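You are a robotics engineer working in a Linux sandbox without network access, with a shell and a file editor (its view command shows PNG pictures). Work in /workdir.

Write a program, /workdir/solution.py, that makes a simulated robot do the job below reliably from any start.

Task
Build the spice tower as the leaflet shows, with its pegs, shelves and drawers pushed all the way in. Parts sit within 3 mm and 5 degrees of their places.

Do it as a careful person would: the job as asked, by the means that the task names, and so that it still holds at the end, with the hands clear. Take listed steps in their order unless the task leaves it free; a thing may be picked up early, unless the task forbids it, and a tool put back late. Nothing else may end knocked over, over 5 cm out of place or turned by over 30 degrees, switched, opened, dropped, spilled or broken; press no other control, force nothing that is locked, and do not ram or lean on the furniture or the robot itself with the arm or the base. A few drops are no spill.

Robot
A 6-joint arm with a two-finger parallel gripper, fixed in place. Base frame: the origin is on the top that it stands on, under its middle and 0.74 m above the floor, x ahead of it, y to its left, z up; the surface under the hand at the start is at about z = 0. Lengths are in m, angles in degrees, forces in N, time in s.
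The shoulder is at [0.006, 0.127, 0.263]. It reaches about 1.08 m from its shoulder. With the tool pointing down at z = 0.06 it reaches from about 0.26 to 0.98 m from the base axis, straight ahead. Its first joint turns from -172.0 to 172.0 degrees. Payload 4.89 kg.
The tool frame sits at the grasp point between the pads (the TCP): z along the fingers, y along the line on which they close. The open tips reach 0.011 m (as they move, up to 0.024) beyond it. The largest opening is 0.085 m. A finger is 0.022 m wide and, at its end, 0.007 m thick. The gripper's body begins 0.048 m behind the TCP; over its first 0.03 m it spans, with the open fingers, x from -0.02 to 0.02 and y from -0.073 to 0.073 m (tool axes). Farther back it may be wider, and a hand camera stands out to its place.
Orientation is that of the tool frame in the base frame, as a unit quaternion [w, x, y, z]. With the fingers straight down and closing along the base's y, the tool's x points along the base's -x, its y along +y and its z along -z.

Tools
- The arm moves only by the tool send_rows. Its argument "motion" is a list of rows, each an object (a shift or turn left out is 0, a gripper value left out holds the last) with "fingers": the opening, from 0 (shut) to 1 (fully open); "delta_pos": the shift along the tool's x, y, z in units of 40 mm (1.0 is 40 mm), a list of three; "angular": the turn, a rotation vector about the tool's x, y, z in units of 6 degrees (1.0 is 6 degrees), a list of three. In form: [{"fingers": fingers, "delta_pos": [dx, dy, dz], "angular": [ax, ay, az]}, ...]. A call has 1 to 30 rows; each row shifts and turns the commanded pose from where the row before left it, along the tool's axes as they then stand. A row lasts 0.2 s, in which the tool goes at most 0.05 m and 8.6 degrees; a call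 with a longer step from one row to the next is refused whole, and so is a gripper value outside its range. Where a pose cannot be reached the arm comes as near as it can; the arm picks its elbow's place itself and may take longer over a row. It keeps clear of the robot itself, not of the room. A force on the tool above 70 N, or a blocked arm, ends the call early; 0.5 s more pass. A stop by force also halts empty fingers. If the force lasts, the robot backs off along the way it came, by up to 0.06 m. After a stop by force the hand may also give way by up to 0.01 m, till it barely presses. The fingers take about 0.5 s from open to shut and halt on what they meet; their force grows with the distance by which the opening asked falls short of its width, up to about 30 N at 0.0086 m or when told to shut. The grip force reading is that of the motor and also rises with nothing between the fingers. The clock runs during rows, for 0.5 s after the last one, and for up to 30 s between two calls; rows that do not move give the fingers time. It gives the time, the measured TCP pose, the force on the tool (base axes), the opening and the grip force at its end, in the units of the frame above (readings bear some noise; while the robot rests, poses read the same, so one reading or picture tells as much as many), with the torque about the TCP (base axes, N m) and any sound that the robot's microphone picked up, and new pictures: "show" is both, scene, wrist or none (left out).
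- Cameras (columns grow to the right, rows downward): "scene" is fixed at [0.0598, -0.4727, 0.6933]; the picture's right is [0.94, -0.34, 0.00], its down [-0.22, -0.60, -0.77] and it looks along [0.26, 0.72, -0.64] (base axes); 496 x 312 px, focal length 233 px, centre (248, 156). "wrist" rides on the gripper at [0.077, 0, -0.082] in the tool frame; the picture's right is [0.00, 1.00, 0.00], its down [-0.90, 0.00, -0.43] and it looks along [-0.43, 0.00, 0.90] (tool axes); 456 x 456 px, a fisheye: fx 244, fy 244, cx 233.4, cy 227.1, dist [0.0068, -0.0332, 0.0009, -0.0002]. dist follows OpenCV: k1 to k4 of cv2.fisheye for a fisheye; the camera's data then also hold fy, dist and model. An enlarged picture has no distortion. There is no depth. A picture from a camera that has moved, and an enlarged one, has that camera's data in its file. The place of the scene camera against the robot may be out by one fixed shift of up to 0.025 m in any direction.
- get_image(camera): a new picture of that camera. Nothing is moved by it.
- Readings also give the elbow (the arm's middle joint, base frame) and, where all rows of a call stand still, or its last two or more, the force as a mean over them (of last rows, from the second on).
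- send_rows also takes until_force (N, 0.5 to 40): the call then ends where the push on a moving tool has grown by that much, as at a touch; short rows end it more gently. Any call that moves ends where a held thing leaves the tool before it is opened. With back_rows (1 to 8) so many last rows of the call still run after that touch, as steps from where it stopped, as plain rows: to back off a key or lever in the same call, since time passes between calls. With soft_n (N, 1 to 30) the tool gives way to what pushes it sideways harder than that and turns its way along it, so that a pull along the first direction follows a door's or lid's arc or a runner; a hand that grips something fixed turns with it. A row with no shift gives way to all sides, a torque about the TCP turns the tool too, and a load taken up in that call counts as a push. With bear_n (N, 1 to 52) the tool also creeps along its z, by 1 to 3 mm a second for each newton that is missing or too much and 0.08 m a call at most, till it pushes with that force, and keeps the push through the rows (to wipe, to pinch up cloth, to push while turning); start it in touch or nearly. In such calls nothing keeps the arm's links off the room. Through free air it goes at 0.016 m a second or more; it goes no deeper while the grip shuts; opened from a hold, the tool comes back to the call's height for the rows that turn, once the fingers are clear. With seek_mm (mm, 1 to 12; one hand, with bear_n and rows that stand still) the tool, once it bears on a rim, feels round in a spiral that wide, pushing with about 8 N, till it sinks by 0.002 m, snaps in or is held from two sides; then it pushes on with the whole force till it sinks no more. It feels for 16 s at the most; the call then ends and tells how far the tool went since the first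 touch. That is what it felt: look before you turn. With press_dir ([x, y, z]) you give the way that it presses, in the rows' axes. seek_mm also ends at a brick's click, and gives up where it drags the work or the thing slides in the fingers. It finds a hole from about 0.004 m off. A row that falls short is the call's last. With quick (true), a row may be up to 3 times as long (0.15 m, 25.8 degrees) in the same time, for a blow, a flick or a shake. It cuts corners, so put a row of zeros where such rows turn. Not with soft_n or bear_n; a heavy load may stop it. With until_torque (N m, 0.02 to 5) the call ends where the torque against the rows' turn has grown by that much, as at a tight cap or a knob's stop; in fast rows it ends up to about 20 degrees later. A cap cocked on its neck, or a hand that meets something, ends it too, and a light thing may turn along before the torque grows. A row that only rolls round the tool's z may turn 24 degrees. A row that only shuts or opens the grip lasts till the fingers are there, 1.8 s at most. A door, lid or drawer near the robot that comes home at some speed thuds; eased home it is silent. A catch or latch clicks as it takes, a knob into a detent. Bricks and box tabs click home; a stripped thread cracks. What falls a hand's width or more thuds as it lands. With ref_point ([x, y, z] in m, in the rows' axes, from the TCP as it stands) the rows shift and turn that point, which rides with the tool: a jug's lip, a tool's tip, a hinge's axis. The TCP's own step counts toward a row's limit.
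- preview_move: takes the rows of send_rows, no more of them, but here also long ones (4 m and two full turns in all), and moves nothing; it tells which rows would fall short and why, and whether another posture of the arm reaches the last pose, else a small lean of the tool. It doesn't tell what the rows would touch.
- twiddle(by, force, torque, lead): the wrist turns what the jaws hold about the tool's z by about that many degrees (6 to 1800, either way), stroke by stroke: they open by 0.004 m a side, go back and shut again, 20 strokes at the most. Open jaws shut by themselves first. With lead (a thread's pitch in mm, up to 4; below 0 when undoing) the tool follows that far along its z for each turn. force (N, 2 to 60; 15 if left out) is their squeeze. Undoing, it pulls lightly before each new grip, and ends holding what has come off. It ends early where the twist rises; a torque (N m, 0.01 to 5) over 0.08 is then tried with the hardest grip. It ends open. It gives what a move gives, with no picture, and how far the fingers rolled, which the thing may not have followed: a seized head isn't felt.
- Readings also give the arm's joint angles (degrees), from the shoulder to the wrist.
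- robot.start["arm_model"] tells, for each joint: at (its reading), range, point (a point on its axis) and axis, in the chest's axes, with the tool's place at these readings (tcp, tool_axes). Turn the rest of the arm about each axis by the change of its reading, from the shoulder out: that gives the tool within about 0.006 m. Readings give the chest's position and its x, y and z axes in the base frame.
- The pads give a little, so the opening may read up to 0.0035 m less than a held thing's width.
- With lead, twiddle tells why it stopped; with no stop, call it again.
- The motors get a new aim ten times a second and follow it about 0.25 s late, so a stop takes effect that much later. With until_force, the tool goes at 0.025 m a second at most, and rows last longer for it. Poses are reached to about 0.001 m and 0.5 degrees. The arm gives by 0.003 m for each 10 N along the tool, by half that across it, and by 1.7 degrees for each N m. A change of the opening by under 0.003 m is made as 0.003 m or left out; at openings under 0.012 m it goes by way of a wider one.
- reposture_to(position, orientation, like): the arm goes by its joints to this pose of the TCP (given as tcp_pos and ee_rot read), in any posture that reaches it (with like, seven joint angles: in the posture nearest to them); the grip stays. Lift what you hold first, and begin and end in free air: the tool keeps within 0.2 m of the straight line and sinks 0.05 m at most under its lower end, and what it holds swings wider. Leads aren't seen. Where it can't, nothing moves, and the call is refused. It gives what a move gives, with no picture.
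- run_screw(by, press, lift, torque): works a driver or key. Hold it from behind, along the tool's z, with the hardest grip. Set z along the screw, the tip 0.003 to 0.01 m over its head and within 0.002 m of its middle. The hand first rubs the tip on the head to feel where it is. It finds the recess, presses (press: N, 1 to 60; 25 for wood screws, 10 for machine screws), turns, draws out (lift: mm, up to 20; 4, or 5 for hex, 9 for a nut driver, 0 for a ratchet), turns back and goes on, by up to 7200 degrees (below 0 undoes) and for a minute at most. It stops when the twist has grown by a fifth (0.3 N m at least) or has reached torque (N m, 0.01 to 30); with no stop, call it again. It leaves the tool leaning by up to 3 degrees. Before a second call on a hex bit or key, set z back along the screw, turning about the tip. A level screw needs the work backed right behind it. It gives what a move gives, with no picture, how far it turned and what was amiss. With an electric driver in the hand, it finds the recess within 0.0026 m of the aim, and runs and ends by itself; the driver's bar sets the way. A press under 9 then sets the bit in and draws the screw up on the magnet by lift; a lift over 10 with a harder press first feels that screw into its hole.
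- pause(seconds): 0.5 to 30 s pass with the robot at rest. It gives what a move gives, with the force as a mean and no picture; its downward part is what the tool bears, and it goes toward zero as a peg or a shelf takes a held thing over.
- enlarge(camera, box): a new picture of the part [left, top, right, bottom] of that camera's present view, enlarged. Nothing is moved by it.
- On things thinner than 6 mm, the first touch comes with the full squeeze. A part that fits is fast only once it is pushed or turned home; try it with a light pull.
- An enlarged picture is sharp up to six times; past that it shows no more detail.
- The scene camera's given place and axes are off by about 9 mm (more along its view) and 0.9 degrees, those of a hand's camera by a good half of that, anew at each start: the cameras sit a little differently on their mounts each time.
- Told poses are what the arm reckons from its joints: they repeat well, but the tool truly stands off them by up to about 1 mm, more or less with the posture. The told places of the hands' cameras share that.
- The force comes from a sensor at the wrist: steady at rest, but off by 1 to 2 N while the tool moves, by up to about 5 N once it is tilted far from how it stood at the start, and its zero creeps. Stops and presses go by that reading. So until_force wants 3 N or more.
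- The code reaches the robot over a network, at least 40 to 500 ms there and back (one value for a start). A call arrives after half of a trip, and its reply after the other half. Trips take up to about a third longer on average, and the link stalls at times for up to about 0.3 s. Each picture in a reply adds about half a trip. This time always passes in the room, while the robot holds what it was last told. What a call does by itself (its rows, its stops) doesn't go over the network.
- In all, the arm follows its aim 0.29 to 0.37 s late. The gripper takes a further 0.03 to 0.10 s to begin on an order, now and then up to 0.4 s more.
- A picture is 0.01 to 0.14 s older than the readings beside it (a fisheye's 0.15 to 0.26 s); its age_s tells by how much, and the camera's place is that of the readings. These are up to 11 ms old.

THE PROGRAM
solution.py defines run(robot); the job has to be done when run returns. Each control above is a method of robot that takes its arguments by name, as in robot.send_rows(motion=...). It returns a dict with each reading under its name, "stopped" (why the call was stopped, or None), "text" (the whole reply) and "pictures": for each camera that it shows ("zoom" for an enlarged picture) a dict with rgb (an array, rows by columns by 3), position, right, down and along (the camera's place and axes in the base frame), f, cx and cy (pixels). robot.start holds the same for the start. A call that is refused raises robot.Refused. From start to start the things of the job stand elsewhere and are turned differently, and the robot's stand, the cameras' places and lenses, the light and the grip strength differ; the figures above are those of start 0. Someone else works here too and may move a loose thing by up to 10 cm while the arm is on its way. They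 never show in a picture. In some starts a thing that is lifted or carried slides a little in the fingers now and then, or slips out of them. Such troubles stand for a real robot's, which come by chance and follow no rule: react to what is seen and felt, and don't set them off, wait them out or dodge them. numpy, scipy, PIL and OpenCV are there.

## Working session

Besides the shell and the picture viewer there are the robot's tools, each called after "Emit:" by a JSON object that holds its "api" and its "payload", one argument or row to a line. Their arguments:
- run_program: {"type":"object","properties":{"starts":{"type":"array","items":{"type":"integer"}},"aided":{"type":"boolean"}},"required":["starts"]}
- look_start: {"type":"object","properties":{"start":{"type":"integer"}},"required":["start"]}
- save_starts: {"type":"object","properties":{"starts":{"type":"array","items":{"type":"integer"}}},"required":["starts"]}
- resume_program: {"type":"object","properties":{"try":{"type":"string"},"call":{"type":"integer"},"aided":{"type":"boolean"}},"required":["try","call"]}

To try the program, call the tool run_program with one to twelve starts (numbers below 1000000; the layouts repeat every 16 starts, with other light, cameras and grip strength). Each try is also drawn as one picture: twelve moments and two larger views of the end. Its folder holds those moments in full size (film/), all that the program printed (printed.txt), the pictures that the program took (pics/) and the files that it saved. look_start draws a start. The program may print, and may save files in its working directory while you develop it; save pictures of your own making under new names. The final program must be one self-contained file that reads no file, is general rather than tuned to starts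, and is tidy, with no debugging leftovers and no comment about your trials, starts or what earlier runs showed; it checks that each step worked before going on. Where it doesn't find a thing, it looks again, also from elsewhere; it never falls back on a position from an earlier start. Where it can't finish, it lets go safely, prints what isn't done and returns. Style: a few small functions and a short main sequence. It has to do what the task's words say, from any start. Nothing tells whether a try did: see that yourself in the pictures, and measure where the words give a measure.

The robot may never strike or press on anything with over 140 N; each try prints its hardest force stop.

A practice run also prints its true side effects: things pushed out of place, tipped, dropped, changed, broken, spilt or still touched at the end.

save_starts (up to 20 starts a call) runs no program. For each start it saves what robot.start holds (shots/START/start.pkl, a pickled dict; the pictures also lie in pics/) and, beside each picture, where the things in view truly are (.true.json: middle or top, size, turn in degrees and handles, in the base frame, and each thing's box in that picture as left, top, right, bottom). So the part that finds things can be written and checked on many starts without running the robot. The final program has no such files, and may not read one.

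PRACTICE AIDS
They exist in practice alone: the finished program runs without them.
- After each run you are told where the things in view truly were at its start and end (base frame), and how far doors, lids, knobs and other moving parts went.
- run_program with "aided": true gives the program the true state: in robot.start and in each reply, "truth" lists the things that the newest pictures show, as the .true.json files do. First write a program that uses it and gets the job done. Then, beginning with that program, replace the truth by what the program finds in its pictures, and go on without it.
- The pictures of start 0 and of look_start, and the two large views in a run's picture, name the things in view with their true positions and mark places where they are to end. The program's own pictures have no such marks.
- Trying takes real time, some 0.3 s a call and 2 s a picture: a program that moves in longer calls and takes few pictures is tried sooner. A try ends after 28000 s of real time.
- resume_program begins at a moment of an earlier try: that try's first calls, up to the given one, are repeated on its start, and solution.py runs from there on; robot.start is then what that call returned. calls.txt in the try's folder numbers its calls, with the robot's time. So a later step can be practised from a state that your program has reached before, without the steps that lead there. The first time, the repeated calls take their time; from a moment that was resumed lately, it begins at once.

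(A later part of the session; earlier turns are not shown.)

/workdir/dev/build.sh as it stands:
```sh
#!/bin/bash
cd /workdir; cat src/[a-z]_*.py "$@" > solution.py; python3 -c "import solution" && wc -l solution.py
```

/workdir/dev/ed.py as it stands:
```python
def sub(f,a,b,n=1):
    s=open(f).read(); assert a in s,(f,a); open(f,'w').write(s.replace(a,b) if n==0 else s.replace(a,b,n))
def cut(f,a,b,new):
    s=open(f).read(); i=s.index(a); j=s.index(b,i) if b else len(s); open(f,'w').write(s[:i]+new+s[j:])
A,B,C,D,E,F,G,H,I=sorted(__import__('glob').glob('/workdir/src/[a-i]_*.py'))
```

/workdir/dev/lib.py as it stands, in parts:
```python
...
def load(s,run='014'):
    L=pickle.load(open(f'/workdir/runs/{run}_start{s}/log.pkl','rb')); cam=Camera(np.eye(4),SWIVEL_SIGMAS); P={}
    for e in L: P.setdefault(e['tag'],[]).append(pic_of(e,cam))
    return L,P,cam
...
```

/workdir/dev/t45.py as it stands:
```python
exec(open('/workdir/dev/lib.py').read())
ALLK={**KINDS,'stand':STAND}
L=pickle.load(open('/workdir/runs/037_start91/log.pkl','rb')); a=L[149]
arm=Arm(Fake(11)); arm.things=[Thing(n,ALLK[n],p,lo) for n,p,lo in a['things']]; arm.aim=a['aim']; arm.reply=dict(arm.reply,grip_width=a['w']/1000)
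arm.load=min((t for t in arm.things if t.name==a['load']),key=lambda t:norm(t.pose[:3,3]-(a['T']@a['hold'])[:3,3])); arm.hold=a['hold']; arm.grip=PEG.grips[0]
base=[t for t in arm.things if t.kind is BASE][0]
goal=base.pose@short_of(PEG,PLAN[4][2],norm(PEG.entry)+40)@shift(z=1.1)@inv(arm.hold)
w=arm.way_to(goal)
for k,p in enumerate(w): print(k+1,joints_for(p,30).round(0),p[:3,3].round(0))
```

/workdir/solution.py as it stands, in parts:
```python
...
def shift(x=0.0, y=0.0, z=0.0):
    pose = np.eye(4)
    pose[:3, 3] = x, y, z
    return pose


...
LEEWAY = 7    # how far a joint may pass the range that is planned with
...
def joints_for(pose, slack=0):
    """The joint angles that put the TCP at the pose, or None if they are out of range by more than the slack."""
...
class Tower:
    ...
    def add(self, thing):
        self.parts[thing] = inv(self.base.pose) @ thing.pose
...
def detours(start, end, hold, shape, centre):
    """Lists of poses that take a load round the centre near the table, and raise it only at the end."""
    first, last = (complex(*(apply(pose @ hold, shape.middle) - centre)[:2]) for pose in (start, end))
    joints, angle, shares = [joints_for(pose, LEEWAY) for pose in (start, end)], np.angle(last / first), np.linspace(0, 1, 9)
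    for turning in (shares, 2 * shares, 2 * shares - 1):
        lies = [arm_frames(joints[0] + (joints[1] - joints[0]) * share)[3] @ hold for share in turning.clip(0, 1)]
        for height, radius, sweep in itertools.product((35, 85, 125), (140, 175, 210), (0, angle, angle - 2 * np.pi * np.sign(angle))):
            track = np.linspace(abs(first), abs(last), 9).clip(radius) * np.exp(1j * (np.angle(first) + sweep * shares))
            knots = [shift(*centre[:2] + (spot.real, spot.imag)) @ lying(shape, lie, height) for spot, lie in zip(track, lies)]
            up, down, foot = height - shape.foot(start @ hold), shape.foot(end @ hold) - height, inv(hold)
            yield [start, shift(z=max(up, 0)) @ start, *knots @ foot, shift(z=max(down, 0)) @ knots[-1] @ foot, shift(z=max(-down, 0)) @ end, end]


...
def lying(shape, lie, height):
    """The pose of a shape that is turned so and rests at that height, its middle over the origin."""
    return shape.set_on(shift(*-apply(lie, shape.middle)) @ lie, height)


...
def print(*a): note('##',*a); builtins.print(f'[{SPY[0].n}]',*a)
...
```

```bash
cd /workdir; cat src/e_vision.py
```

```text
# ---------------------------------------------------------------- seeing

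BINS = 12    # edge directions that are told apart
RANDOM = np.random.default_rng(0)
TINTS = {    # middles and half widths of lightness, warmth and redness, all from the logs of the colours
    'white': ((5.35, 0.09, -0.03), (0.65, 0.11, 0.06)), 'pale': ((5.1, 0.37, -0.085), (0.7, 0.13, 0.06)),
    'brown': ((4.7, 0.53, 0.01), (0.8, 0.24, 0.075)), 'black': ((4.1, 0.22, 0.03), (0.75, 0.18, 0.12)),
    'blue': ((5.0, -0.2, -0.05), (0.9, 0.25, 0.09)), 'green': ((5.0, 0.1, -0.42), (0.9, 0.2, 0.23)),
    'yellow': ((5.1, 0.6, -0.4), (1.0, 0.24, 0.22))}
LIGHTS = [(0.62, -0.09), (1, -0.1), (1, -0.01), (1, 0.08)]    # share and cast of the warmth: glaring, cool, plain, warm
HUES = np.float32([[1 / 3, 1, 1], [1 / 3, 0, -2], [1 / 3, -1, 1]])    # turns tones into lightness, warmth and redness
MOUNT_SIGMAS = np.array([4, 4, 9, 0.5, 0.5, 0.5])       # how far the camera may sit off, in its own axes
SWIVEL_SIGMAS = np.array([0.4, 0.3, 0.4, 0.5, 0.5, 0.5])  # what is left of that about the TCP once the pads are seen
ARM_SIGMAS = np.array([0.7, 0.7, 0.7, 0.12, 0.12, 0.12])


def toned(colours):
    return np.log(np.float32(colours) + 30)


def colour_of(hue):
    return np.exp(hue @ inv(HUES)) - 30


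def tinted(tones, tint, gains):
    """How well the tones go with the tint under each of the lights, from -1 to 1. They may be cut off at white."""
    middle, widths = np.float32(TINTS[tint])
    fits = []
    for share, cast in LIGHTS:
        own = toned(gains * colour_of(middle * (1, share, 1) + (0.4 * (1 - share), cast, 0.2 * cast)))
        cut_off = (own + (tones - own).max(-1, keepdims=True) - toned(255)).clip(0)
        fits.append(3.5 - 3 * norm((tones + cut_off - own) @ HUES / widths, axis=-1))
    return np.clip(fits, -1, 1)


def edge_strengths(tones):
    """For each direction of the normal, how sharp a straight edge runs through each pixel (0 to 1)."""
    gx, gy = (cv2.Sobel(tones, -1, *order, scale=1 / 8) for order in ((1, 0), (0, 1)))
    v, u = np.mgrid[-4:5, -4:5]
    maps = []
    for angle in np.arange(BINS) * np.pi / BINS:
        c, s = float(np.cos(angle)), float(np.sin(angle))
        line = np.exp(-2 * (u * c + v * s) ** 2 - (v * c - u * s) ** 2 / 10)
        slope = cv2.filter2D(gx * c + gy * s, -1, line / line.sum())
        slope = np.sqrt(cv2.transform(slope * slope, np.ones((1, 3))))
        maps.append((slope - cv2.GaussianBlur(slope, (0, 0), 3)).clip(0))
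    maps = np.array(maps)
    maps = (maps - 0.6 * np.roll(maps, BINS // 2, 0) - 0.3 * maps.max(0)).clip(0)
    return maps / (maps + 0.012)


def votes(strengths, slack):
    """How much more of an edge there is within the slack of each pixel than all around."""
    disc = cv2.getStructuringElement(cv2.MORPH_ELLIPSE, (2 * slack + 1,) * 2)
    spread = (cv2.blur(cv2.dilate(strength, disc), (slack | 1,) * 2) for strength in strengths)
    return np.array([image - cv2.blur(image, (8 * slack + 9,) * 2) for image in spread])


def direction_bins(ways):
    return np.round(np.arctan2(ways[..., 0], -ways[..., 1]) * BINS / np.pi).astype(int) % BINS


def sample(image, pixels):
    pixels = (pixels - 0.5).astype(np.float32)
    return cv2.remap(image, pixels[..., 0], pixels[..., 1], cv2.INTER_LINEAR, borderMode=cv2.BORDER_REPLICATE)


@dataclass
class Camera:
    lens: np.ndarray             # its pose in the tool frame
    sigmas: np.ndarray           # how far it may still be off in one picture
    gains: tuple = (1, 1, 1)     # how much brighter than usual its red, green and blue are


class Picture:
    """A picture of the wrist camera, with the pose and opening of the hand that took it."""

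    def __init__(self, data, camera, tool, width):
        self.focal, self.centre, self.dist = data['f'], np.array([data['cx'], data['cy']]), data.get('dist')
        self.camera, self.tool, self.width = camera, tool, width
        self.hand = [(hand_shape(round(width), False), tool)]
        self.tones = cv2.GaussianBlur(toned(data['rgb']), (0, 0), 0.7)
        self.cache = {}

    @property
    def pose(self):
        return self.tool @ self.camera.lens

    @property
    def eye(self):
        return self.pose[:3, 3]

    def votes(self, slack):
        if slack not in self.cache:
            self.cache[slack] = votes(self.votes(0), slack) if slack else edge_strengths(self.tones)
        return self.cache[slack]

    def colours(self, points):
        return sample(self.tones, self.pixels(points)[None])[0]

    def pixels(self, points):
        local = apply(inv(self.pose), points)
        if self.dist is None:
            return self.centre + self.focal * local[..., :2] / local[..., 2:].clip(1)
        angle = np.arctan2(norm(local[..., :2], axis=-1, keepdims=True), local[..., 2:]).clip(max=1.5)
        return self.centre + self.focal * unit(local[..., :2]) * angle * np.polyval([*self.dist[::-1], 1], angle ** 2)

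    def shows(self, points, others=()):
        """Which points are in the frame and not behind the hand or the other (shape, pose) pairs."""
        pixels = self.pixels(points)
        seen = ((pixels > 4) & (pixels < np.subtract(self.tones.shape[1::-1], 4))).all(1)
        if self.dist is not None:
            seen &= norm(pixels - self.centre, axis=1) < self.focal
        for shape, pose in (*self.hand, *others):
            seen[seen] = ~shape.hides(apply(inv(pose), points[seen]), apply(inv(pose), self.eye), 0.5)
        return seen

    def shows_of(self, shape, pose, points, others=()):
        """Which of these points of a shape, given in its own axes, can be seen."""
        seen = self.shows(apply(pose, points), others)
        seen[seen] = ~shape.hides(points[seen], apply(inv(pose), self.eye), -0.1)
        return seen


class Outline:
    """The edges of a shape that a picture should show, and how they move with its pose."""

    def __init__(self, shape, pose, picture, others):
        seen = picture.shows_of(shape, pose, shape.points, others)
        points = shape.points[seen]
        self.picture, self.pixels = picture, picture.pixels(apply(pose, points))
        self.rates = np.stack([(picture.pixels(apply(pose @ step(change), points)) - self.pixels) * 100
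                               for change in np.eye(6) / 100], axis=-1)
        ways = np.einsum('nij,nj->ni', self.rates[..., :3], shape.ways[seen])
        self.scale = picture.focal / norm(apply(pose, shape.middle) - picture.eye)
        self.weights = (norm(ways, axis=1) / self.scale).clip(max=1)
        self.normals, self.bins = unit(ways)[:, ::-1] * [-1, 1], direction_bins(ways)
        self.across = np.einsum('ni,nij->nj', self.normals, self.rates)
        self.crosswise = self.weights * ((self.bins - np.bincount(self.bins, self.weights, BINS).argmax() + 1) % BINS > 2)
        self.shares = self.weights / (self.weights.sum() + 3) + self.crosswise / (self.crosswise.sum() + 3)

    def votes(self, changes, slack, some=slice(None)):
        """The picture's votes for some of the edge points after each of the pose changes."""
        maps = self.picture.votes(slack)
        pixels = np.float32(self.pixels[some, :, None]) + np.float32(self.rates[some]) @ np.float32(changes).T
        u, v = (pixels[:, k].astype(np.int32).clip(0, maps.shape[2 - k] - 1) for k in (0, 1))
        return maps.take((np.int32(self.bins[some, None]) * maps.shape[1] + v) * maps.shape[2] + u)

    def offsets(self, reach):
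        """How far from each edge point the picture has an edge, and how trusty that is."""
        steps = np.arange(-reach - 2, reach + 3)
        line = self.pixels[:, None] + steps[:, None] * self.normals[:, None]
        along = self.normals[:, None, ::-1] * [1, -1]
        profile = np.mean([sample(self.picture.tones, line + side * along) for side in (-2, 0, 2)], axis=0)
        slope = norm(profile[:, 2:] - profile[:, :-2], axis=-1) / 2
        before, here, after = slope[:, :-2], slope[:, 1:-1], slope[:, 2:]
        merit = (here >= np.maximum(before, after)) * here / (here + 0.08) * np.exp(-(steps[2:-2] / reach) ** 2)
        best = np.arange(len(merit)), merit.argmax(1)
        fine = (before - after)[best] / (2 * (before - 2 * here + after)[best].clip(max=-1e-6))
        sharp = (merit[best] > 0) * here[best] ** 2 / (here[best] ** 2 + 0.04 ** 2)
        return steps[2:-2][best[1]] + fine.clip(-0.5, 0.5), sharp * self.weights / (1 + self.scale) ** 2


def doubt_about(frame, *sigmas):
    """The covariance of a pose that is unsure by the six sigmas along and about a frame's axes."""
    ways = np.kron(np.eye(2), frame[:3, :3])
    ways[:3, 3:] = np.radians(np.cross(frame[:3, 3], frame[:3, :3].T).T)
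    return ways @ np.diag(np.square(sigmas)) @ ways.T


@dataclass
class Match:
    pose: np.ndarray
    doubt: np.ndarray    # the covariance of a change of the pose, in its own axes
    support: float = 0   # how well the pictures bear out its edges, the crosswise ones too; about 0 to 0.6
    seen: float = 0      # the share of all its edges that was in view


def best_guess(outlines, doubt):
    """The likeliest change of pose, by trying many at random around the best ones so far."""
    pool, spread, weight = np.zeros((1, 6)), doubt, inv(doubt)
    some = slice(None, None, 1 + sum(len(outline.pixels) for outline in outlines) // 300)
    for _ in range(4):
        changes = np.vstack([pool, pool[RANDOM.integers(len(pool), size=1500)]
                             + RANDOM.multivariate_normal(np.zeros(6), spread, 1500, method='eigh')])
        merits = 0
        for outline in outlines:
            scatter = np.sqrt(np.einsum('ni,ij,nj->n', outline.across, spread, outline.across).mean())
            merits += outline.shares[some] @ outline.votes(changes, 2 ** int(np.log2(scatter / 2.5).clip(0, 3)), some)
        merits /= sum(outline.shares[some].sum() for outline in outlines)
        pool = changes[np.argsort(0.004 * ((changes @ weight) * changes).sum(1) - merits)[:40]]
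        spread = spread * 0.2
    return pool[0]


def fit(shape, guess, doubt, pictures, others=()):
    """Fits the shape's edges to the pictures, starting from a guess with that covariance."""
    change, known = np.zeros(6), inv(doubt)
    for reach in (0, 4, 3, 2):
        outlines = [Outline(shape, guess @ step(change), picture, others) for picture in pictures]
        outlines = [outline for outline in outlines if len(outline.pixels) >= 12]
        if not outlines:
            return Match(guess, doubt)
        if not reach:
            change = best_guess(outlines, doubt)
            continue
        (offsets, trust), move = np.hstack([outline.offsets(reach) for outline in outlines]), np.zeros(6)
        across = np.vstack([outline.across for outline in outlines])
        for _ in range(4):
            weights = trust / (1 + (3 * (offsets - across @ move) / reach) ** 2)
            known = inv(doubt) + across.T * weights @ across
            move = np.linalg.solve(known, across.T @ (weights * offsets) - inv(doubt) @ change)
        change = change + move
    found = np.hstack([outline.votes([move], 1 + (outline.scale > 2.5))[:, 0] for outline in outlines])
    weights = np.hstack([(outline.weights, outline.crosswise) for outline in outlines])
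    return Match(guess @ step(change), inv(known), (weights @ found / (weights.sum(1) + 3)).min(),
                 len(found) / len(shape.points) / len(pictures))


def fit_plainest(shape, guess, doubts, pictures, others=()):
    """Fits with each of the ever wider covariances; a wider one has to fit clearly better to win."""
    matches = [fit(shape, guess, doubt, pictures, others) for doubt in doubts]
    return matches[np.argmax([match.support - 0.03 * np.sqrt(rank) for rank, match in enumerate(matches)])]


def paint_support(kind, pose, pictures, others=()):
    """How well the colours go with the thing at this pose, from -1 to 1."""
    means = []
    for tint, points in kind.paint.items():
        seen = np.hstack([picture.shows_of(kind.shape, pose, points, others) for picture in pictures])
        tones = np.vstack([picture.colours(apply(pose, points)) for picture in pictures])
        means.append(tinted(tones, tint, pictures[0].camera.gains) @ seen / (seen.sum() + 0.5))
    return np.min(means, axis=0).max()


def overhead(pictures, corner, cells, cell, height, tints, others):
    """Edge votes, and the fit of each tint, on a level grid, as means over the pictures that show a cell."""
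    v, u = np.mgrid[:cells, :cells]
    points = np.dstack([corner[0] + u * cell, corner[1] + v * cell, np.full(u.shape, height)])
    total, count, coarse = 0, 0, points[2::5, 2::5]
    for picture in pictures:
        shown = cv2.resize(np.float32(picture.shows(coarse.reshape(-1, 3), others).reshape(coarse.shape[:2])), u.shape)
        blur = 0.4 * cell * picture.focal / norm(points[cells // 2, cells // 2] - picture.eye)
        tones = sample(cv2.GaussianBlur(picture.tones, (0, 0), blur), picture.pixels(points))
        total += shown * np.vstack([votes(edge_strengths(tones), 1), *[tinted(tones, tint, picture.camera.gains) for tint in tints]])
        count += shown
    return np.split(np.int16(200 * total / count.clip(1)), BINS + len(LIGHTS) * np.arange(len(tints)))


def off_the_table(pictures, corner, cells, cell):
    """Which cells of a level grid are neither pale nor white, nor amid such ground."""
    v, u = np.mgrid[-80:cells * cell + 80:5, -80:cells * cell + 80:5]
    points = np.c_[corner[0] + u.ravel(), corner[1] + v.ravel(), np.zeros(u.size)]
    light = False
    for picture, tint in itertools.product(pictures, ('pale', 'white')):
        tones = sample(picture.tones, picture.pixels(points).reshape(*u.shape, 2))
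        light |= picture.shows(points).reshape(u.shape) & (tinted(tones, tint, picture.camera.gains).max(0) > 0)
    table = cv2.morphologyEx(cv2.medianBlur(np.uint8(light), 5), cv2.MORPH_CLOSE,
                             cv2.getStructuringElement(cv2.MORPH_ELLIPSE, (31, 31)))
    return cv2.resize(table[16:-16, 16:-16], (cells, cells)) == 0


def scan(kind, lie, pictures, centre, reach, others):
    """The poses near the centre at which a thing, lying so, best explains what is seen from above, the best first."""
    shape, up = kind.shape, lie[2, :3]
    cell = min(shape.radius / 20, 2.5 if shape.radius < 150 else 6)
    cells, rim, corner = int(2 * reach / cell), int(1.15 * shape.radius / cell) + 2, np.array(centre[:2]) - reach

    def uppermost(points):
        return ~shape.hides(points + 0.5 * up, 1e5 * up, 0.1)

    edges = np.flatnonzero((abs(shape.ways @ up) < 0.6) & uppermost(shape.points))
    edges = edges[::1 + len(edges) // 120]
    groups = [apply(lie, shape.points[edges])] + [apply(lie, points[uppermost(points)]) for points in kind.paint.values()]
    top = groups[0][:, 2].max()

    @lru_cache(maxsize=None)
    def maps(level):
        return overhead(pictures, corner - rim * cell, cells + 2 * rim, cell, top - 3 * cell * level, kind.paint, others)

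    def mean(group, yaw, layers):
        total = 0
        offsets = apply(turn(z=yaw), groups[group]) / cell * (1, 1, -1 / 3) + (rim, rim, top / cell / 3)
        for (u, v, level), layer in zip(offsets.round().astype(int).tolist(), layers):
            total += maps(level)[group][layer, v:v + cells, u:u + cells]
        return total / np.float32(200 * len(groups[group]))

    scores = np.zeros((72, cells, cells), np.float32)
    for k in range(72):
        paints = [mean(group, 5 * k, itertools.repeat(slice(None))) for group in range(1, len(groups))]
        scores[k] = mean(0, 5 * k, direction_bins(shape.ways[edges] @ (turn(z=5 * k) @ lie)[:3, :3].T))
        scores[k] += 0.4 * np.min(paints, axis=0).max(0).clip(max=0.7)
    scores[:, off_the_table(pictures, corner, cells, cell)] = -1
    for _ in range(16):
        k, v, u = np.unravel_index(scores.argmax(), scores.shape)
        yield shift(*corner + cell * np.array([u, v])) @ turn(z=5 * k) @ lie
        scores[np.arange(k - 5, k + 6) % 72, max(v - 8, 0):v + 9, max(u - 8, 0):u + 9] = -1


def scan_askew(shape, pictures, centre, reach):
    """The likeliest poses near the centre for a thing that is propped up anyhow, or lies on another."""
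    steps = tuple(np.linspace(-reach, reach, 21))
    moves, guesses = box(steps, steps, (-8, 8)), []
    for k, rotation in enumerate(Rotation.random(2500, RANDOM)):
        lie = turn(*rotation.as_rotvec(degrees=True)) if k % 8 else turn(z=k)
        pose = shift(*centre[:2]) @ lying(shape, lie, 8 if k % 8 else 52)
        outlines = [Outline(shape, pose, picture, ()) for picture in pictures]
        changes = np.c_[moves @ pose[:3, :3], 0 * moves]
        merits = sum(outline.shares[::2] @ outline.votes(changes, 4, slice(None, None, 2)) for outline in outlines)
        guesses.append((merits.max(), shift(*moves[merits.argmax()]) @ pose))
    return [pose for _, pose in sorted(guesses, key=lambda guess: -guess[0])[:60]]


def lying(shape, lie, height):
    """The pose of a shape that is turned so and rests at that height, its middle over the origin."""
    return shape.set_on(shift(*-apply(lie, shape.middle)) @ lie, height)


def settled(kind, pose):
    """The pose laid level if it is too little tilted for the thing to be propped up on anything."""
    lean = min((pose @ inv(lie) for lie in kind.lies), key=tilt)
    if np.radians(tilt(lean)) * kind.shape.radius > 2:
        return pose
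    return swung(pose, apply(pose, kind.shape.middle), unit(np.cross(lean[:3, 2], (0, 0, 1))) * tilt(lean))


def scenery(things):
    """The (shape, pose) pairs of those things that may stand in the way of a look."""
    return [(thing.kind.shape, thing.pose) for thing in things if thing.name not in BOARDS]


def doubt_at_rest(shape, pose, *sigmas):
    """The covariance of a pose that is unsure along and about the base frame's axes through the shape's middle."""
    return doubt_about(inv(pose) @ shift(*apply(pose, shape.middle)), *sigmas)


def apart(shape, matches):
    """Of the sorted ratings and poses, those that are the best at their place."""
    middles = np.array([apply(match[1], shape.middle) for match in matches])
    return [match for k, match in enumerate(matches) if (norm(middles[:k] - middles[k], axis=1) > 25).all()]


def recognise(kind, pictures, centre, reach, things, askew=False):
    """Ratings and poses, the best first, of what looks like this kind and is none of the known things."""
    shape, small = kind.shape, kind.shape.radius < 150
    others = scenery(things)
    tall = [other for other in others if other[0].radius > 150]
    rivals = others if small else [(thing.kind.shape, thing.pose) for thing in things]

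    def rated(guess, odds, sigmas):
        match = fit(shape, guess, doubt_at_rest(shape, guess, *sigmas), pictures, others)
        return match.support + 0.25 * min(paint_support(kind, match.pose, pictures, others), 0.3) + odds, match.pose, odds

    def best(matches):
        boards = [(GROUND, thing.pose) for thing in things if thing.name in BOARDS]
        matches = [(rating - 0.15 * (small and any(collide(shape, pose, *other) for other in others)), pose, odds)
                   for rating, pose, odds in matches
                   if not (small and (shape.foot(pose) < -4 or any(collide(shape, pose, *board) for board in boards)))]
        return sorted(matches, key=lambda match: -match[0])

    level = [rated(guess, 0, (6, 6, 8, 10, 10, 10)) for guess in (scan_askew(shape, pictures, centre, reach) if askew else [])
             if all(norm(apply(guess, shape.middle) - thing.middle) > 25 for thing in things if thing.kind.grips)]
    for rank, lie in enumerate(kind.lies):
        fresh = (pose for pose in scan(kind, lying(shape, lie, np.mean(kind.floors)), pictures, centre, reach, tall)
                 if not any(encloses(*rival, apply(pose, shape.middle)) for rival in rivals))
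        level += [rated(guess, -0.005 * rank, (3, 3, 5, 0.5, 0.5, 3) if small else (6, 6, 1, 0.2, 0.2, 3))
                  for guess in itertools.islice(fresh, 2 + 5 // (1 + rank))]
    matches = sorted(level, key=lambda match: -match[0])
    for _, pose, odds in matches[:4] + level[:2] + apart(shape, matches)[1:reach // 40] if small else []:
        floor = min(kind.floors, key=lambda height: abs(height - shape.foot(pose)))
        matches += [rated(shape.set_on(pose, floor - 0.4), odds + 0.02, (1, 1, 0.3, 0.5, 0.5, 1)),
                    rated(pose, odds - 0.03, (4, 4, 4, 6, 6, 4)), rated(pose, odds - 0.04, (4, 4, 4, 15, 15, 6))]
    for rating, pose, odds in best(matches)[:3] + apart(shape, best(matches))[1:reach // 60] if small else []:
        matches += [rated(pose, min(odds, -0.04), (4, 4, 6, 5, 5, 3))] if rating < 0.45 else []
    return [match[:2] for match in best(matches)]


def collide(shape, pose, other, place):
    """Whether two shapes, each at its pose, reach well into each other."""
    return norm(apply(pose, shape.middle) - apply(place, other.middle)) < shape.radius + other.radius and min(
        other.distance(apply(inv(place) @ pose, shape.points)).min(), shape.distance(apply(inv(pose) @ place, other.points)).min()) < -4.5


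def encloses(shape, pose, point):
    local = apply(inv(pose), point)
    return ((local > shape.low - 2) & (local < shape.high + 2)).all()


def calibrate_on_table(camera, pictures):
    """Finds the camera's colour gains from the table, which is the commonest pale thing in the pictures."""
    points = box(tuple(range(100, 900, 15)), tuple(range(-900, 500, 15)), (0,))
    seen = np.vstack([picture.colours(points[picture.shows(points)]) for picture in pictures]) @ HUES
    hue = usual = np.array(TINTS['pale'][0])
    for spread in np.linspace(1, 0.5, 8):
        hue = np.average(seen, 0, np.exp(-norm((seen - hue) / (0.4, 0.16, 0.1) / spread, axis=1) ** 2))
    camera.gains = colour_of(hue) / colour_of(usual)


def calibrate_on_pads(camera, pictures):
    """Finds where the camera sits from the finger pads in its pictures."""
    for picture, share in zip(map(copy, pictures), (1, 0.4, 0.2)):
        picture.hand = []
        match = fit(pad_shape(picture.width), picture.tool, doubt_about(camera.lens, *share * MOUNT_SIGMAS), [picture])
        camera.lens = inv(match.pose) @ picture.tool @ camera.lens


def calibrate_on_base(camera, pictures, base):
    """Finds how the camera is turned from pictures of the base. Gives the base's pose and the worst misfit."""
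    start, base_sigmas = camera.lens, np.array([6, 6, 1, 0.1, 0.1, 3])
    for share in (1, 0.5, 0.25):
        views, flat = [], levelled(base)
        for picture in pictures:
            doubt = doubt_about(inv(flat) @ picture.tool, *ARM_SIGMAS + share * SWIVEL_SIGMAS) + np.diag((share * base_sigmas) ** 2)
            match = fit(BASE.shape, flat, doubt, [picture])
            weight = np.linalg.cholesky(inv(match.doubt + doubt_about(inv(flat) @ picture.tool, *0.6 * ARM_SIGMAS))).T
            views.append((picture.tool, inv(picture.tool @ camera.lens) @ match.pose, weight))

        def misfits(x):
            return np.concatenate([weight @ between(tool @ step(x[:6]) @ start @ seen, flat @ step(x[6:]))
                                   for tool, seen, weight in views] + [x / np.r_[SWIVEL_SIGMAS, base_sigmas]])

        result = least_squares(misfits, np.zeros(12), loss='soft_l1')
        camera.lens, base = step(result.x[:6]) @ start, flat @ step(result.x[6:])
    camera.sigmas = ARM_SIGMAS
    return base, abs(result.fun).max()
```

```bash
cd /workdir; timeout 100 python3 dev/t45.py | sed -n '44,70p'; python3 - <<'EOF'
import pickle,glob
s=pickle.load(open(sorted(glob.glob('/workdir/shots/*/start.pkl'))[0],'rb'))
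m=s['arm_model']
print({k:([j['range'] for j in v] if isinstance(v,list) and isinstance(v[0],dict) else ([j['range'] for j in v['joints']] if isinstance(v,dict) and 'joints' in v else '..')) for k,v in m.items()})
EOF
sed -n 85,175p src/c_parts.py | head -5; awk 'length>130' src/*.py | wc -l; python3 -m pyflakes solution.py 2>&1 | head -3
```

```text
44 [ -87.   16.  119.  135.   90. -155.] [ 223. -485.  152.]
45 [ -86.   16.  119.  135.   90. -162.] [ 225. -486.  152.]
46 [ -86.   16.  118.  135.   90. -168.] [ 227. -487.  152.]
47 [ -86.   17.  118.  135.   90. -175.] [ 228. -488.  152.]
48 [ -86.   15.  117.  131.   90. -179.] [ 229. -490.  173.]
49 [ -86.   11.  114.  125.   90. -179.] [ 229. -490.  214.]
50 [ -84.   13.  109.  122.   90. -177.] [ 250. -508.  229.]
51 [ -81.   17.  103.  120.   90. -174.] [ 283. -533.  231.]
52 [ -78.   21.   97.  118.   90. -171.] [ 318. -554.  230.]
53 [ -75.   25.   92.  117.   90. -168.] [ 355. -572.  228.]
54 [ -73.   27.   89.  116.   90. -166.] [ 374. -580.  226.]
{'at': '..', 'range': '..', 'point': '..', 'axis': '..', 'slides': '..', 'tcp': '..', 'tool_axes': '..'}
           [grip for lean in (0, -15, 15) for yaw in (0, 15, -15)
            for grip in grips(shift(z=29) @ turn(z=yaw), 22, 13, [lean], BOTH, play=20)]
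           + [grip for yaw in range(0, 360, 45) for grip in grips(shift(z=29) @ turn(z=yaw), 22, 10, [-30], BOTH, 20, False)]
           + [grip for yaw, edge in ((0, 58), (90, 52), (180, 58), (270, 52))
              for grip in grips(turn(z=yaw) @ shift(edge, 0, 4.6) @ turn(y=90) @ ALONG_X, 9.3, 14, (0, 25, -25), BOTH, 20, False)],
28
python3.13: No module named pyflakes
```

```bash
cd /workdir; sed -n 78,166p src/c_parts.py
```

```text
               for grip in grips(turn(z=face) @ shift(x, 0, z), 32, 0, [lean], BOTH, 14, swivels=True)]
            + [grip for z, width, lean in ((180, 32, 90), (180, 32, 75), (180, 32, 105), (-12, 50, 100)) for face in BOTH
               for grip in grips(turn(z=face) @ shift(11 * abs(np.cos(np.radians(lean))) - 4, 0, z), width, 0, [lean], BOTH, 14, False)],
            entry=(0, 0, -17), floors=(0, 8, 24), distinct=0.2)

TOP = Kind(Shape(plate(58, 52, (0, 9.3), 16.6) + [drum((6, 9.3), (6, 22)), drum((6, 21), (11, 24), (11, 34), (7, 38))], 3),
           {'brown': box((-48, -20, 20, 48), (-42, -25, 25, 42), (0, 9.3))}, (shift(), turn(x=148), turn(y=151)),
           [grip for lean in (0, -15, 15) for yaw in (0, 15, -15)
            for grip in grips(shift(z=29) @ turn(z=yaw), 22, 13, [lean], BOTH, play=20)]
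           + [grip for yaw in range(0, 360, 45) for grip in grips(shift(z=29) @ turn(z=yaw), 22, 10, [-30], BOTH, 20, False)]
           + [grip for yaw, edge in ((0, 58), (90, 52), (180, 58), (270, 52))
              for grip in grips(turn(z=yaw) @ shift(edge, 0, 4.6) @ turn(y=90) @ ALONG_X, 9.3, 14, (0, 25, -25), BOTH, 20, False)],
           entry=(0, 0, -36), drops=((0, 0, 0), (0, 28, 0), (0, -28, 0)))

ALL_LEANS = range(-180, 180, 15)
PEG = Kind(Shape([box((-18.4, -4.3), 6.8, (0.5, 17.6)), hull(box((-4.3, 12), 5, (0, 9)), box((19,), 3.3, (2, 7)))], 1.5),
           {'black': hull(box((-15, -8), 3, (0.5, 17.6)), box((0, 5, 10), 2, (0, 9)), box((-15, -8), 6.8, (4, 13)),
                          box((0, 5, 10), 5, (4.5,)), box((19,), 1, (4.5,)))},
           (shift(), turn(x=90), turn(x=-90), turn(y=-90), turn(x=180), turn(y=24) @ turn(x=180)),
           [grip for x, z, bite, lean in ((-17, 9, 6, 0), (-17, 11, 4, -15), (-15, 11, 3, -30), (-14, 12, 3, -45))
            for grip in grips(shift(x, 0, z), 14, bite, [lean], BOTH, play=12)]
           + grips(shift(0, 0, 4.5) @ ALONG_X, 38, 2, range(-180, 180, 90), BOTH, play=10, final=False)
           + grips(shift(0, 0, 4.5) @ ALONG_X, 38, -0.5, [lean for lean in ALL_LEANS if lean % 90], BOTH, play=10, final=False)
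           + [grip for bite in (1, -3.5) for roll, width in ((0, 14), (90, 18))
              for grip in grips(shift(-11.5, 0, 9) @ turn(x=roll), width, bite, ALL_LEANS, BOTH, play=10, final=False)],
           entry=(23, 0, 0), lift=1.1, pushed=17, pushes=pushes(shift(-19, 0, 5.5), 0, itertools.product((-10, -25, 0), BOTH)),
           drops=tuple(itertools.product((0, 3.5, 7), (0,), (0, 15, -15))), distinct=0.06)

SHELF = Kind(Shape([box(33.8, (-45.8, -38), 3.8), hull(box(30.5, (-38, 42), 3.8), box(28.7, (46,), 2))], 3),
             {'pale': box((-22, 0, 22), (-28, 0, 20, 38), 3.8), 'brown': box((-27, -9, 9, 27), (-42,), 3.8)}, (shift(),),
             grips(shift(0, -39, 0) @ ALONG_X, 68, 7, [-30, -20], play=12) + grips(shift(0, -37, 2) @ ALONG_X, 68, 1, [-22], play=12)
             + [grip for bite in (2.5, -0.5) for y, width in ((-10, 61.4), (12, 61.4), (-36, 68), (32, 61.4))
                for grip in grips(shift(0, y, 0) @ ALONG_X, width, bite, (0, 20, -20, 40, -40), BOTH, play=10, final=False)],
             entry=(0, 84, 0), lift=0.5, pushed=42, pushes=pushes(shift(y=-46) @ ALONG_X, 26, FROM_THE_FRONT),
             floors=(0, 8, 20), distinct=0.13)

KNOB = shift(z=16) @ turn(x=-90)
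DRAWER = Kind(Shape([box(33.6, (-36.5, -28.8), (0.3, 47.5)), *pair(box((22.9, 26.1), (-28.8, 48.5), (0.3, 44.4))),
                     box(22.9, (-28.8, 48.5), (0.3, 4.5)), hull(box(26.1, (48.5,), (0.3, 44.4)), box(24, (53.8,), (2, 42.2))),
                     apply(KNOB, drum((4, -47.3), (4, -36.5))), apply(KNOB, drum((8, -52.7), (8, -47.3)))], 3),
              {}, (shift(), turn(x=-90), turn(y=90), turn(y=-90), turn(y=180)),
              grips(shift(0, -34, 34) @ ALONG_X, 68, 12, [-35, -25], play=8)
              + grips(shift(0, -33, 34) @ ALONG_X, 68, 12, [0, -15, 15, 30], BOTH, play=8, final=False)
              + grips(shift(0, -33, 38), 8, 8, [0, -20, 20, -35, 35, -47, 47], BOTH, play=14, final=False)
              + grips(shift(0, 30, 32) @ ALONG_X, 53, 12, [0, 20, 35, -20], BOTH, play=12, final=False)
              + [grip for x, y, width in ((0, 42, 53), (24.5, 36, 3.3), (-24.5, 36, 3.3), (24.5, -12, 3.3), (-24.5, -12, 3.3))
                 for grip in grips(shift(x, y, 37) @ ALONG_X, width, 6, [38, -38], BOTH, play=12, final=False)]
              + [grip for roll, reach, width in ((0, 10, 68), (90, 20, 47.5), (-90, 20, 47.5), (180, 10, 68))
                 for grip in grips(shift(0, -33, 24) @ turn(y=roll) @ shift(z=reach) @ ALONG_X, width, 8,
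                                   [-45, -30, -60, 0, -90], BOTH, play=12, final=False)],
              entry=(0, 83, 0), lift=1.5, pushed=36, pushes=pushes(shift(0, -37, 18) @ ALONG_X, 26, FROM_THE_FRONT))

FRONT = hull(box((-28, -14, 0, 14, 28), (-33,), (0.3, 47.5)), box((-26, -16, 16, 26), (-36.5,), (8, 20)), box(33.6, (-33,), (8, 24, 40)))
DRAWERS = {colour: replace(DRAWER, paint={colour: FRONT}) for colour in ('green', 'yellow', 'blue')}

SHEET = shift(0, -96, 2) @ turn(x=-30)
LEAFLET = Kind(Shape([apply(SHEET, box(210, (0, 3), (0, 302))), box(204, (-92, 95), (0, 2)),
                      *pair(hull(box((120, 122), (-90, 86), (2,)), box((120, 122), (22,), (200,))))], 10),
               {'white': apply(SHEET, hull(box(203, (0,), (8, 100, 200, 294)), box((-120, -40, 40, 120), (0,), (6, 296)))),
                'pale': hull(box((-200, -100, 0, 100, 200), (-112,), (0,)), box(228, (-90,), (0,)),
                             apply(SHEET, box(225, (0,), (100, 200)))),
                'brown': apply(SHEET, hull(box((130, 178), (0,), (42, 98)), box((-150,), (0,), (195,))))},
               grips=grips(SHEET @ shift(0, 1.5, 290), 3, 15, [0, -20, 20], BOTH, play=34), floors=(0,))

SLAB = box(125, 122.5, (0, 8))
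GROUND = Shape([box(123, 120.5, (-40, 8))], 20)    # a board with the table under it
RACKS = {'panel board': Shape([box(x, (y - 15, y + 15), (8, 24)) for x in ((-72, -54), (34, 52)) for y in (40, 92)], 8),
         'drawer board': Shape(pair(box((35, 75), (54, 63), (8, 20)), box((35, 75), (90, 100), (8, 20))), 8)}
BOARDS = {name: Kind(Shape([SLAB, *rack.pieces], 8), {}) for name, rack in RACKS.items()}
PACKED_BOARDS = {
    'panel board': Kind(Shape([SLAB] + [box((-91, 73), (y - 6, y + 6), (8, 94)) for y in (40, 92)], 8),
                        {'white': hull(box(117, (-110, -80, -50, -20, 10, 66, 115), (8,)), box((-80, -40, 0, 40, 80), (-115, 0, 115), (8,))),
                         'brown': box((-80, -50, -20, 10, 40, 65), (40, 92), (94,))}, floors=(0,)),
    'drawer board': Kind(Shape([SLAB, *pair(box((24, 86), (27, 119), (20, 28)))]
                               + [piece + (x, -63, 8) for piece in DRAWER.shape.pieces[:5] for x in (-89, -1)], 8),
                         {'white': hull(box(105, (20, 50, 80, 110), (8,)), box((0,), (30, 60, 90, 115), (8,)), box((50, 80, 115), (-115, -60, 0), (8,))),
                          'pale': box((-72, -38, 38, 72), (50, 80, 108), (28,))},
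                         floors=(0,))}

ON_BOARD = {    # the parts that come on each board, and the spots of those that are held by its rack or tray
    'panel board': (('top', None), ('side', (-9, 40, 51)), ('side', (-9, 92, 51)), ('peg', None), ('peg', None)),
    'drawer board': (('shelf', (-55, 73, 24)), ('shelf', (55, 73, 24)),
                     ('blue drawer', (-89, -63, 32)), ('green drawer', (-1, -63, 32)), ('yellow drawer', None))}

FORECOURT = Shape([box(60, (-215, -58), (0, 70))], 10)    # the room before the base through which the lowest drawer goes in

STAND = Kind(Shape([box((-135, 155), (-220, 155), (0, 100)), box((-135, -65), (-210, -140), (100, 1200))], 100), {})

PLAN = [('side', SIDE, shift(-33, 0, 26)), ('side', SIDE, shift(33, 0, 26) @ turn(z=180)),
```

```bash
cd /workdir; cat > /tmp/e2.py <<'EOF'
exec(open('dev/ed.py').read())
sub(D,"""            knots = [shift(*centre[:2] + (spot.real, spot.imag)) @ lying(shape, lie, height) for spot, lie in zip(track, lies)]
            up, down, foot = height - shape.foot(start @ hold), shape.foot(end @ hold) - height, inv(hold)
            yield [start, shift(z=max(up, 0)) @ start, *knots @ foot, shift(z=max(down, 0)) @ knots[-1] @ foot, shift(z=max(-down, 0)) @ end, end]
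""","""            tools = [shift(*centre[:2] + (spot.real, spot.imag)) @ lying(shape, lie, height) @ inv(hold)
                     for spot, lie in zip(track, lies)]
            up, down = height - shape.foot(start @ hold), shape.foot(end @ hold) - height
            if all(joints_for(tool, LEEWAY - 4) is not None for tool in tools):
                yield [start, shift(z=max(up, 0)) @ start, *tools,
                       shift(z=max(down, 0)) @ tools[-1], shift(z=max(-down, 0)) @ end, end]
""")
sub(D,"""    joints, angle, shares = [joints_for(pose, LEEWAY) for pose in (start, end)], np.angle(last / first), np.linspace(0, 1, 9)
""","""    joints, shares = [joints_for(pose, LEEWAY) for pose in (start, end)], np.linspace(0, 1, 9)
    angle = np.angle(last / first)
    sweeps = (0, angle, angle - 2 * np.pi * np.sign(angle))
""")
sub(D,"(140, 175, 210), (0, angle, angle - 2 * np.pi * np.sign(angle))):","(140, 175, 210), sweeps):")
EOF
python3 /tmp/e2.py; dev/build.sh; python3 - <<'EOF'
import ast,re,collections
src=open('/workdir/solution.py').read(); t=ast.parse(src)
words=collections.Counter(re.findall(r'\w+',src))
names=set()
for n in ast.walk(t):
    if isinstance(n,(ast.FunctionDef,ast.ClassDef)): names.add(n.name)
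    if isinstance(n,ast.Name) and isinstance(n.ctx,ast.Store): names.add(n.id)
    if isinstance(n,ast.alias): names.add(n.asname or n.name)
    if isinstance(n,ast.Attribute) and isinstance(n.ctx,ast.Store): names.add(n.attr)
print('once:',[n for n in names if words[n]<2])
for f in ast.walk(t):
    if isinstance(f,ast.FunctionDef):
        st={n.id for n in ast.walk(f) if isinstance(n,ast.Name) and isinstance(n.ctx,ast.Store)}|{a.arg for a in f.args.args}
        ld={n.id for n in ast.walk(f) if isinstance(n,ast.Name) and isinstance(n.ctx,ast.Load)}
        if st-ld-{'_','self'}: print(f.name,st-ld-{'_','self'})
EOF
awk 'length>130{print FILENAME":"FNR": "$0}' src/*.py | sed 's|src/||'; timeout 100 python3 dev/t45.py | awk '{print $7,$8}' | sort -n | head -2
```

```text
1927 solution.py
once: ['run']
c_parts.py:80:                for grip in grips(turn(z=face) @ shift(11 * abs(np.cos(np.radians(lean))) - 4, 0, z), width, 0, [lean], BOTH, 14, False)],
c_parts.py:89:               for grip in grips(turn(z=yaw) @ shift(edge, 0, 4.6) @ turn(y=90) @ ALONG_X, 9.3, 14, (0, 25, -25), BOTH, 20, False)],
c_parts.py:108:              grips(shift(0, -39, 0) @ ALONG_X, 68, 7, [-30, -20], play=12) + grips(shift(0, -37, 2) @ ALONG_X, 68, 1, [-22], play=12)
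c_parts.py:130: FRONT = hull(box((-28, -14, 0, 14, 28), (-33,), (0.3, 47.5)), box((-26, -16, 16, 26), (-36.5,), (8, 20)), box(33.6, (-33,), (8, 24, 40)))
c_parts.py:149:                         {'white': hull(box(117, (-110, -80, -50, -20, 10, 66, 115), (8,)), box((-80, -40, 0, 40, 80), (-115, 0, 115), (8,))),
c_parts.py:153:                          {'white': hull(box(105, (20, 50, 80, 110), (8,)), box((0,), (30, 60, 90, 115), (8,)), box((50, 80, 115), (-115, -60, 0), (8,))),
d_arm.py:49:         margins = [0.5 + 0.06 * (hand.high[2] - hand.points[:, 2])] + [np.full(len(centres), radius) for _, centres, radius in ARM_BALLS]
d_arm.py:111:                 gap = min(gap, *(self.leeway(way[k] @ step(between(way[k], way[j]) / 3)) for j in (k - 1, k + 1) if 0 <= j < len(way)))
d_arm.py:120:         moves = [(0, 0, 0), (0, 0, -60), (0, 0, -130), *[turn(z=yaw)[:3, 0] * far - (0, 0, 10) for far in (25, 70) for yaw in range(0, 360, 45)]]
d_arm.py:121:         return min((pose @ shift(*move) for move in moves), key=lambda out: max(self.risk(joint_way([pose, *climb(out, 380)]), ends), 200))
d_arm.py:210:                 yield up + [shift(*across * share) @ swung(up[-1], up[-1][:3, 3], (0, 0, whole * share)) for share in shares] + down[::-1]
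d_arm.py:213:             arch = [raised(shift(*(start + (end - start) * share - tool)[:3, 3]) @ tool, height) for share, tool in zip(shares[1::2], tools)]
e_vision.py:245:         total += shown * np.vstack([votes(edge_strengths(tones), 1), *[tinted(tones, tint, picture.camera.gains) for tint in tints]])
e_vision.py:381:         other.distance(apply(inv(place) @ pose, shape.points)).min(), shape.distance(apply(inv(pose) @ place, other.points)).min()) < -4.5
e_vision.py:413:             doubt = doubt_about(inv(flat) @ picture.tool, *ARM_SIGMAS + share * SWIVEL_SIGMAS) + np.diag((share * base_sigmas) ** 2)
f_eyes.py:30:             data = arm.robot.enlarge(camera='wrist', box=[int(v) for v in np.r_[middle - half, middle + half]])['pictures']['zoom']
f_eyes.py:62:             across = np.array([self.arm.pose[:3, 1], np.cross(self.arm.pose[:3, 1], unit(target - apply(self.arm.pose, LENS[:3, 3])))])
f_eyes.py:85:                 other.lost = other.name not in BOARDS and other.kind is not STAND and collide(shape, thing.pose, other.kind.shape, other.pose)
f_eyes.py:112:             middle, ends = ([(picture.colours(apply(face, box(xs, (-58,), (8, 13, 18)))) @ HUES)[:, 2].mean() for picture in pictures]
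f_eyes.py:137:         doubts = [doubt_about(pads, play, 0.5, play, *loose ** 2 * np.array([cocked, swivel, cocked]) + 0.1) + np.outer(down, down) * slide ** 2
f_eyes.py:138:                   for play, slide, swivel, cocked in ((0.6, 0, 1.5, 0.8), (0.6, 8, 1, 0.8), (1, 0, 3, 3), (1, 0, 7, 1), (4, 6, 9, 2))]
f_eyes.py:139:         guesses = [arm.pose @ arm.hold @ pads @ turn(y=angle) @ inv(pads) for angle in (range(-45, 46, 15) if arm.grip.swivels else [0])]
f_eyes.py:164:         match = fit(TOP.shape, upright @ shift(4), doubt, [self.picture(apply(upright, TOP.shape.corners))], scenery(self.around(top)))
f_eyes.py:183:             pictures = self.views(apply(thing.pose, kind.shape.middle * (0, 0, 1) - 50 * way), 110, 270, 2, (55, 45, 65, 35), yaws)
g_plan.py:191:             tools = [frame @ hand.set_on(shift(rear[:, 0].min() + far) @ posture, height) for far in np.linspace(-16, norm(way) - 8, 4)]
i_job.py:168:             fitting = [grip for name, _, place in PLAN[3:] if name == thing.name for grip in fitting_grips(stage, thing, site @ place)]
-93.] [
-87.] [
```

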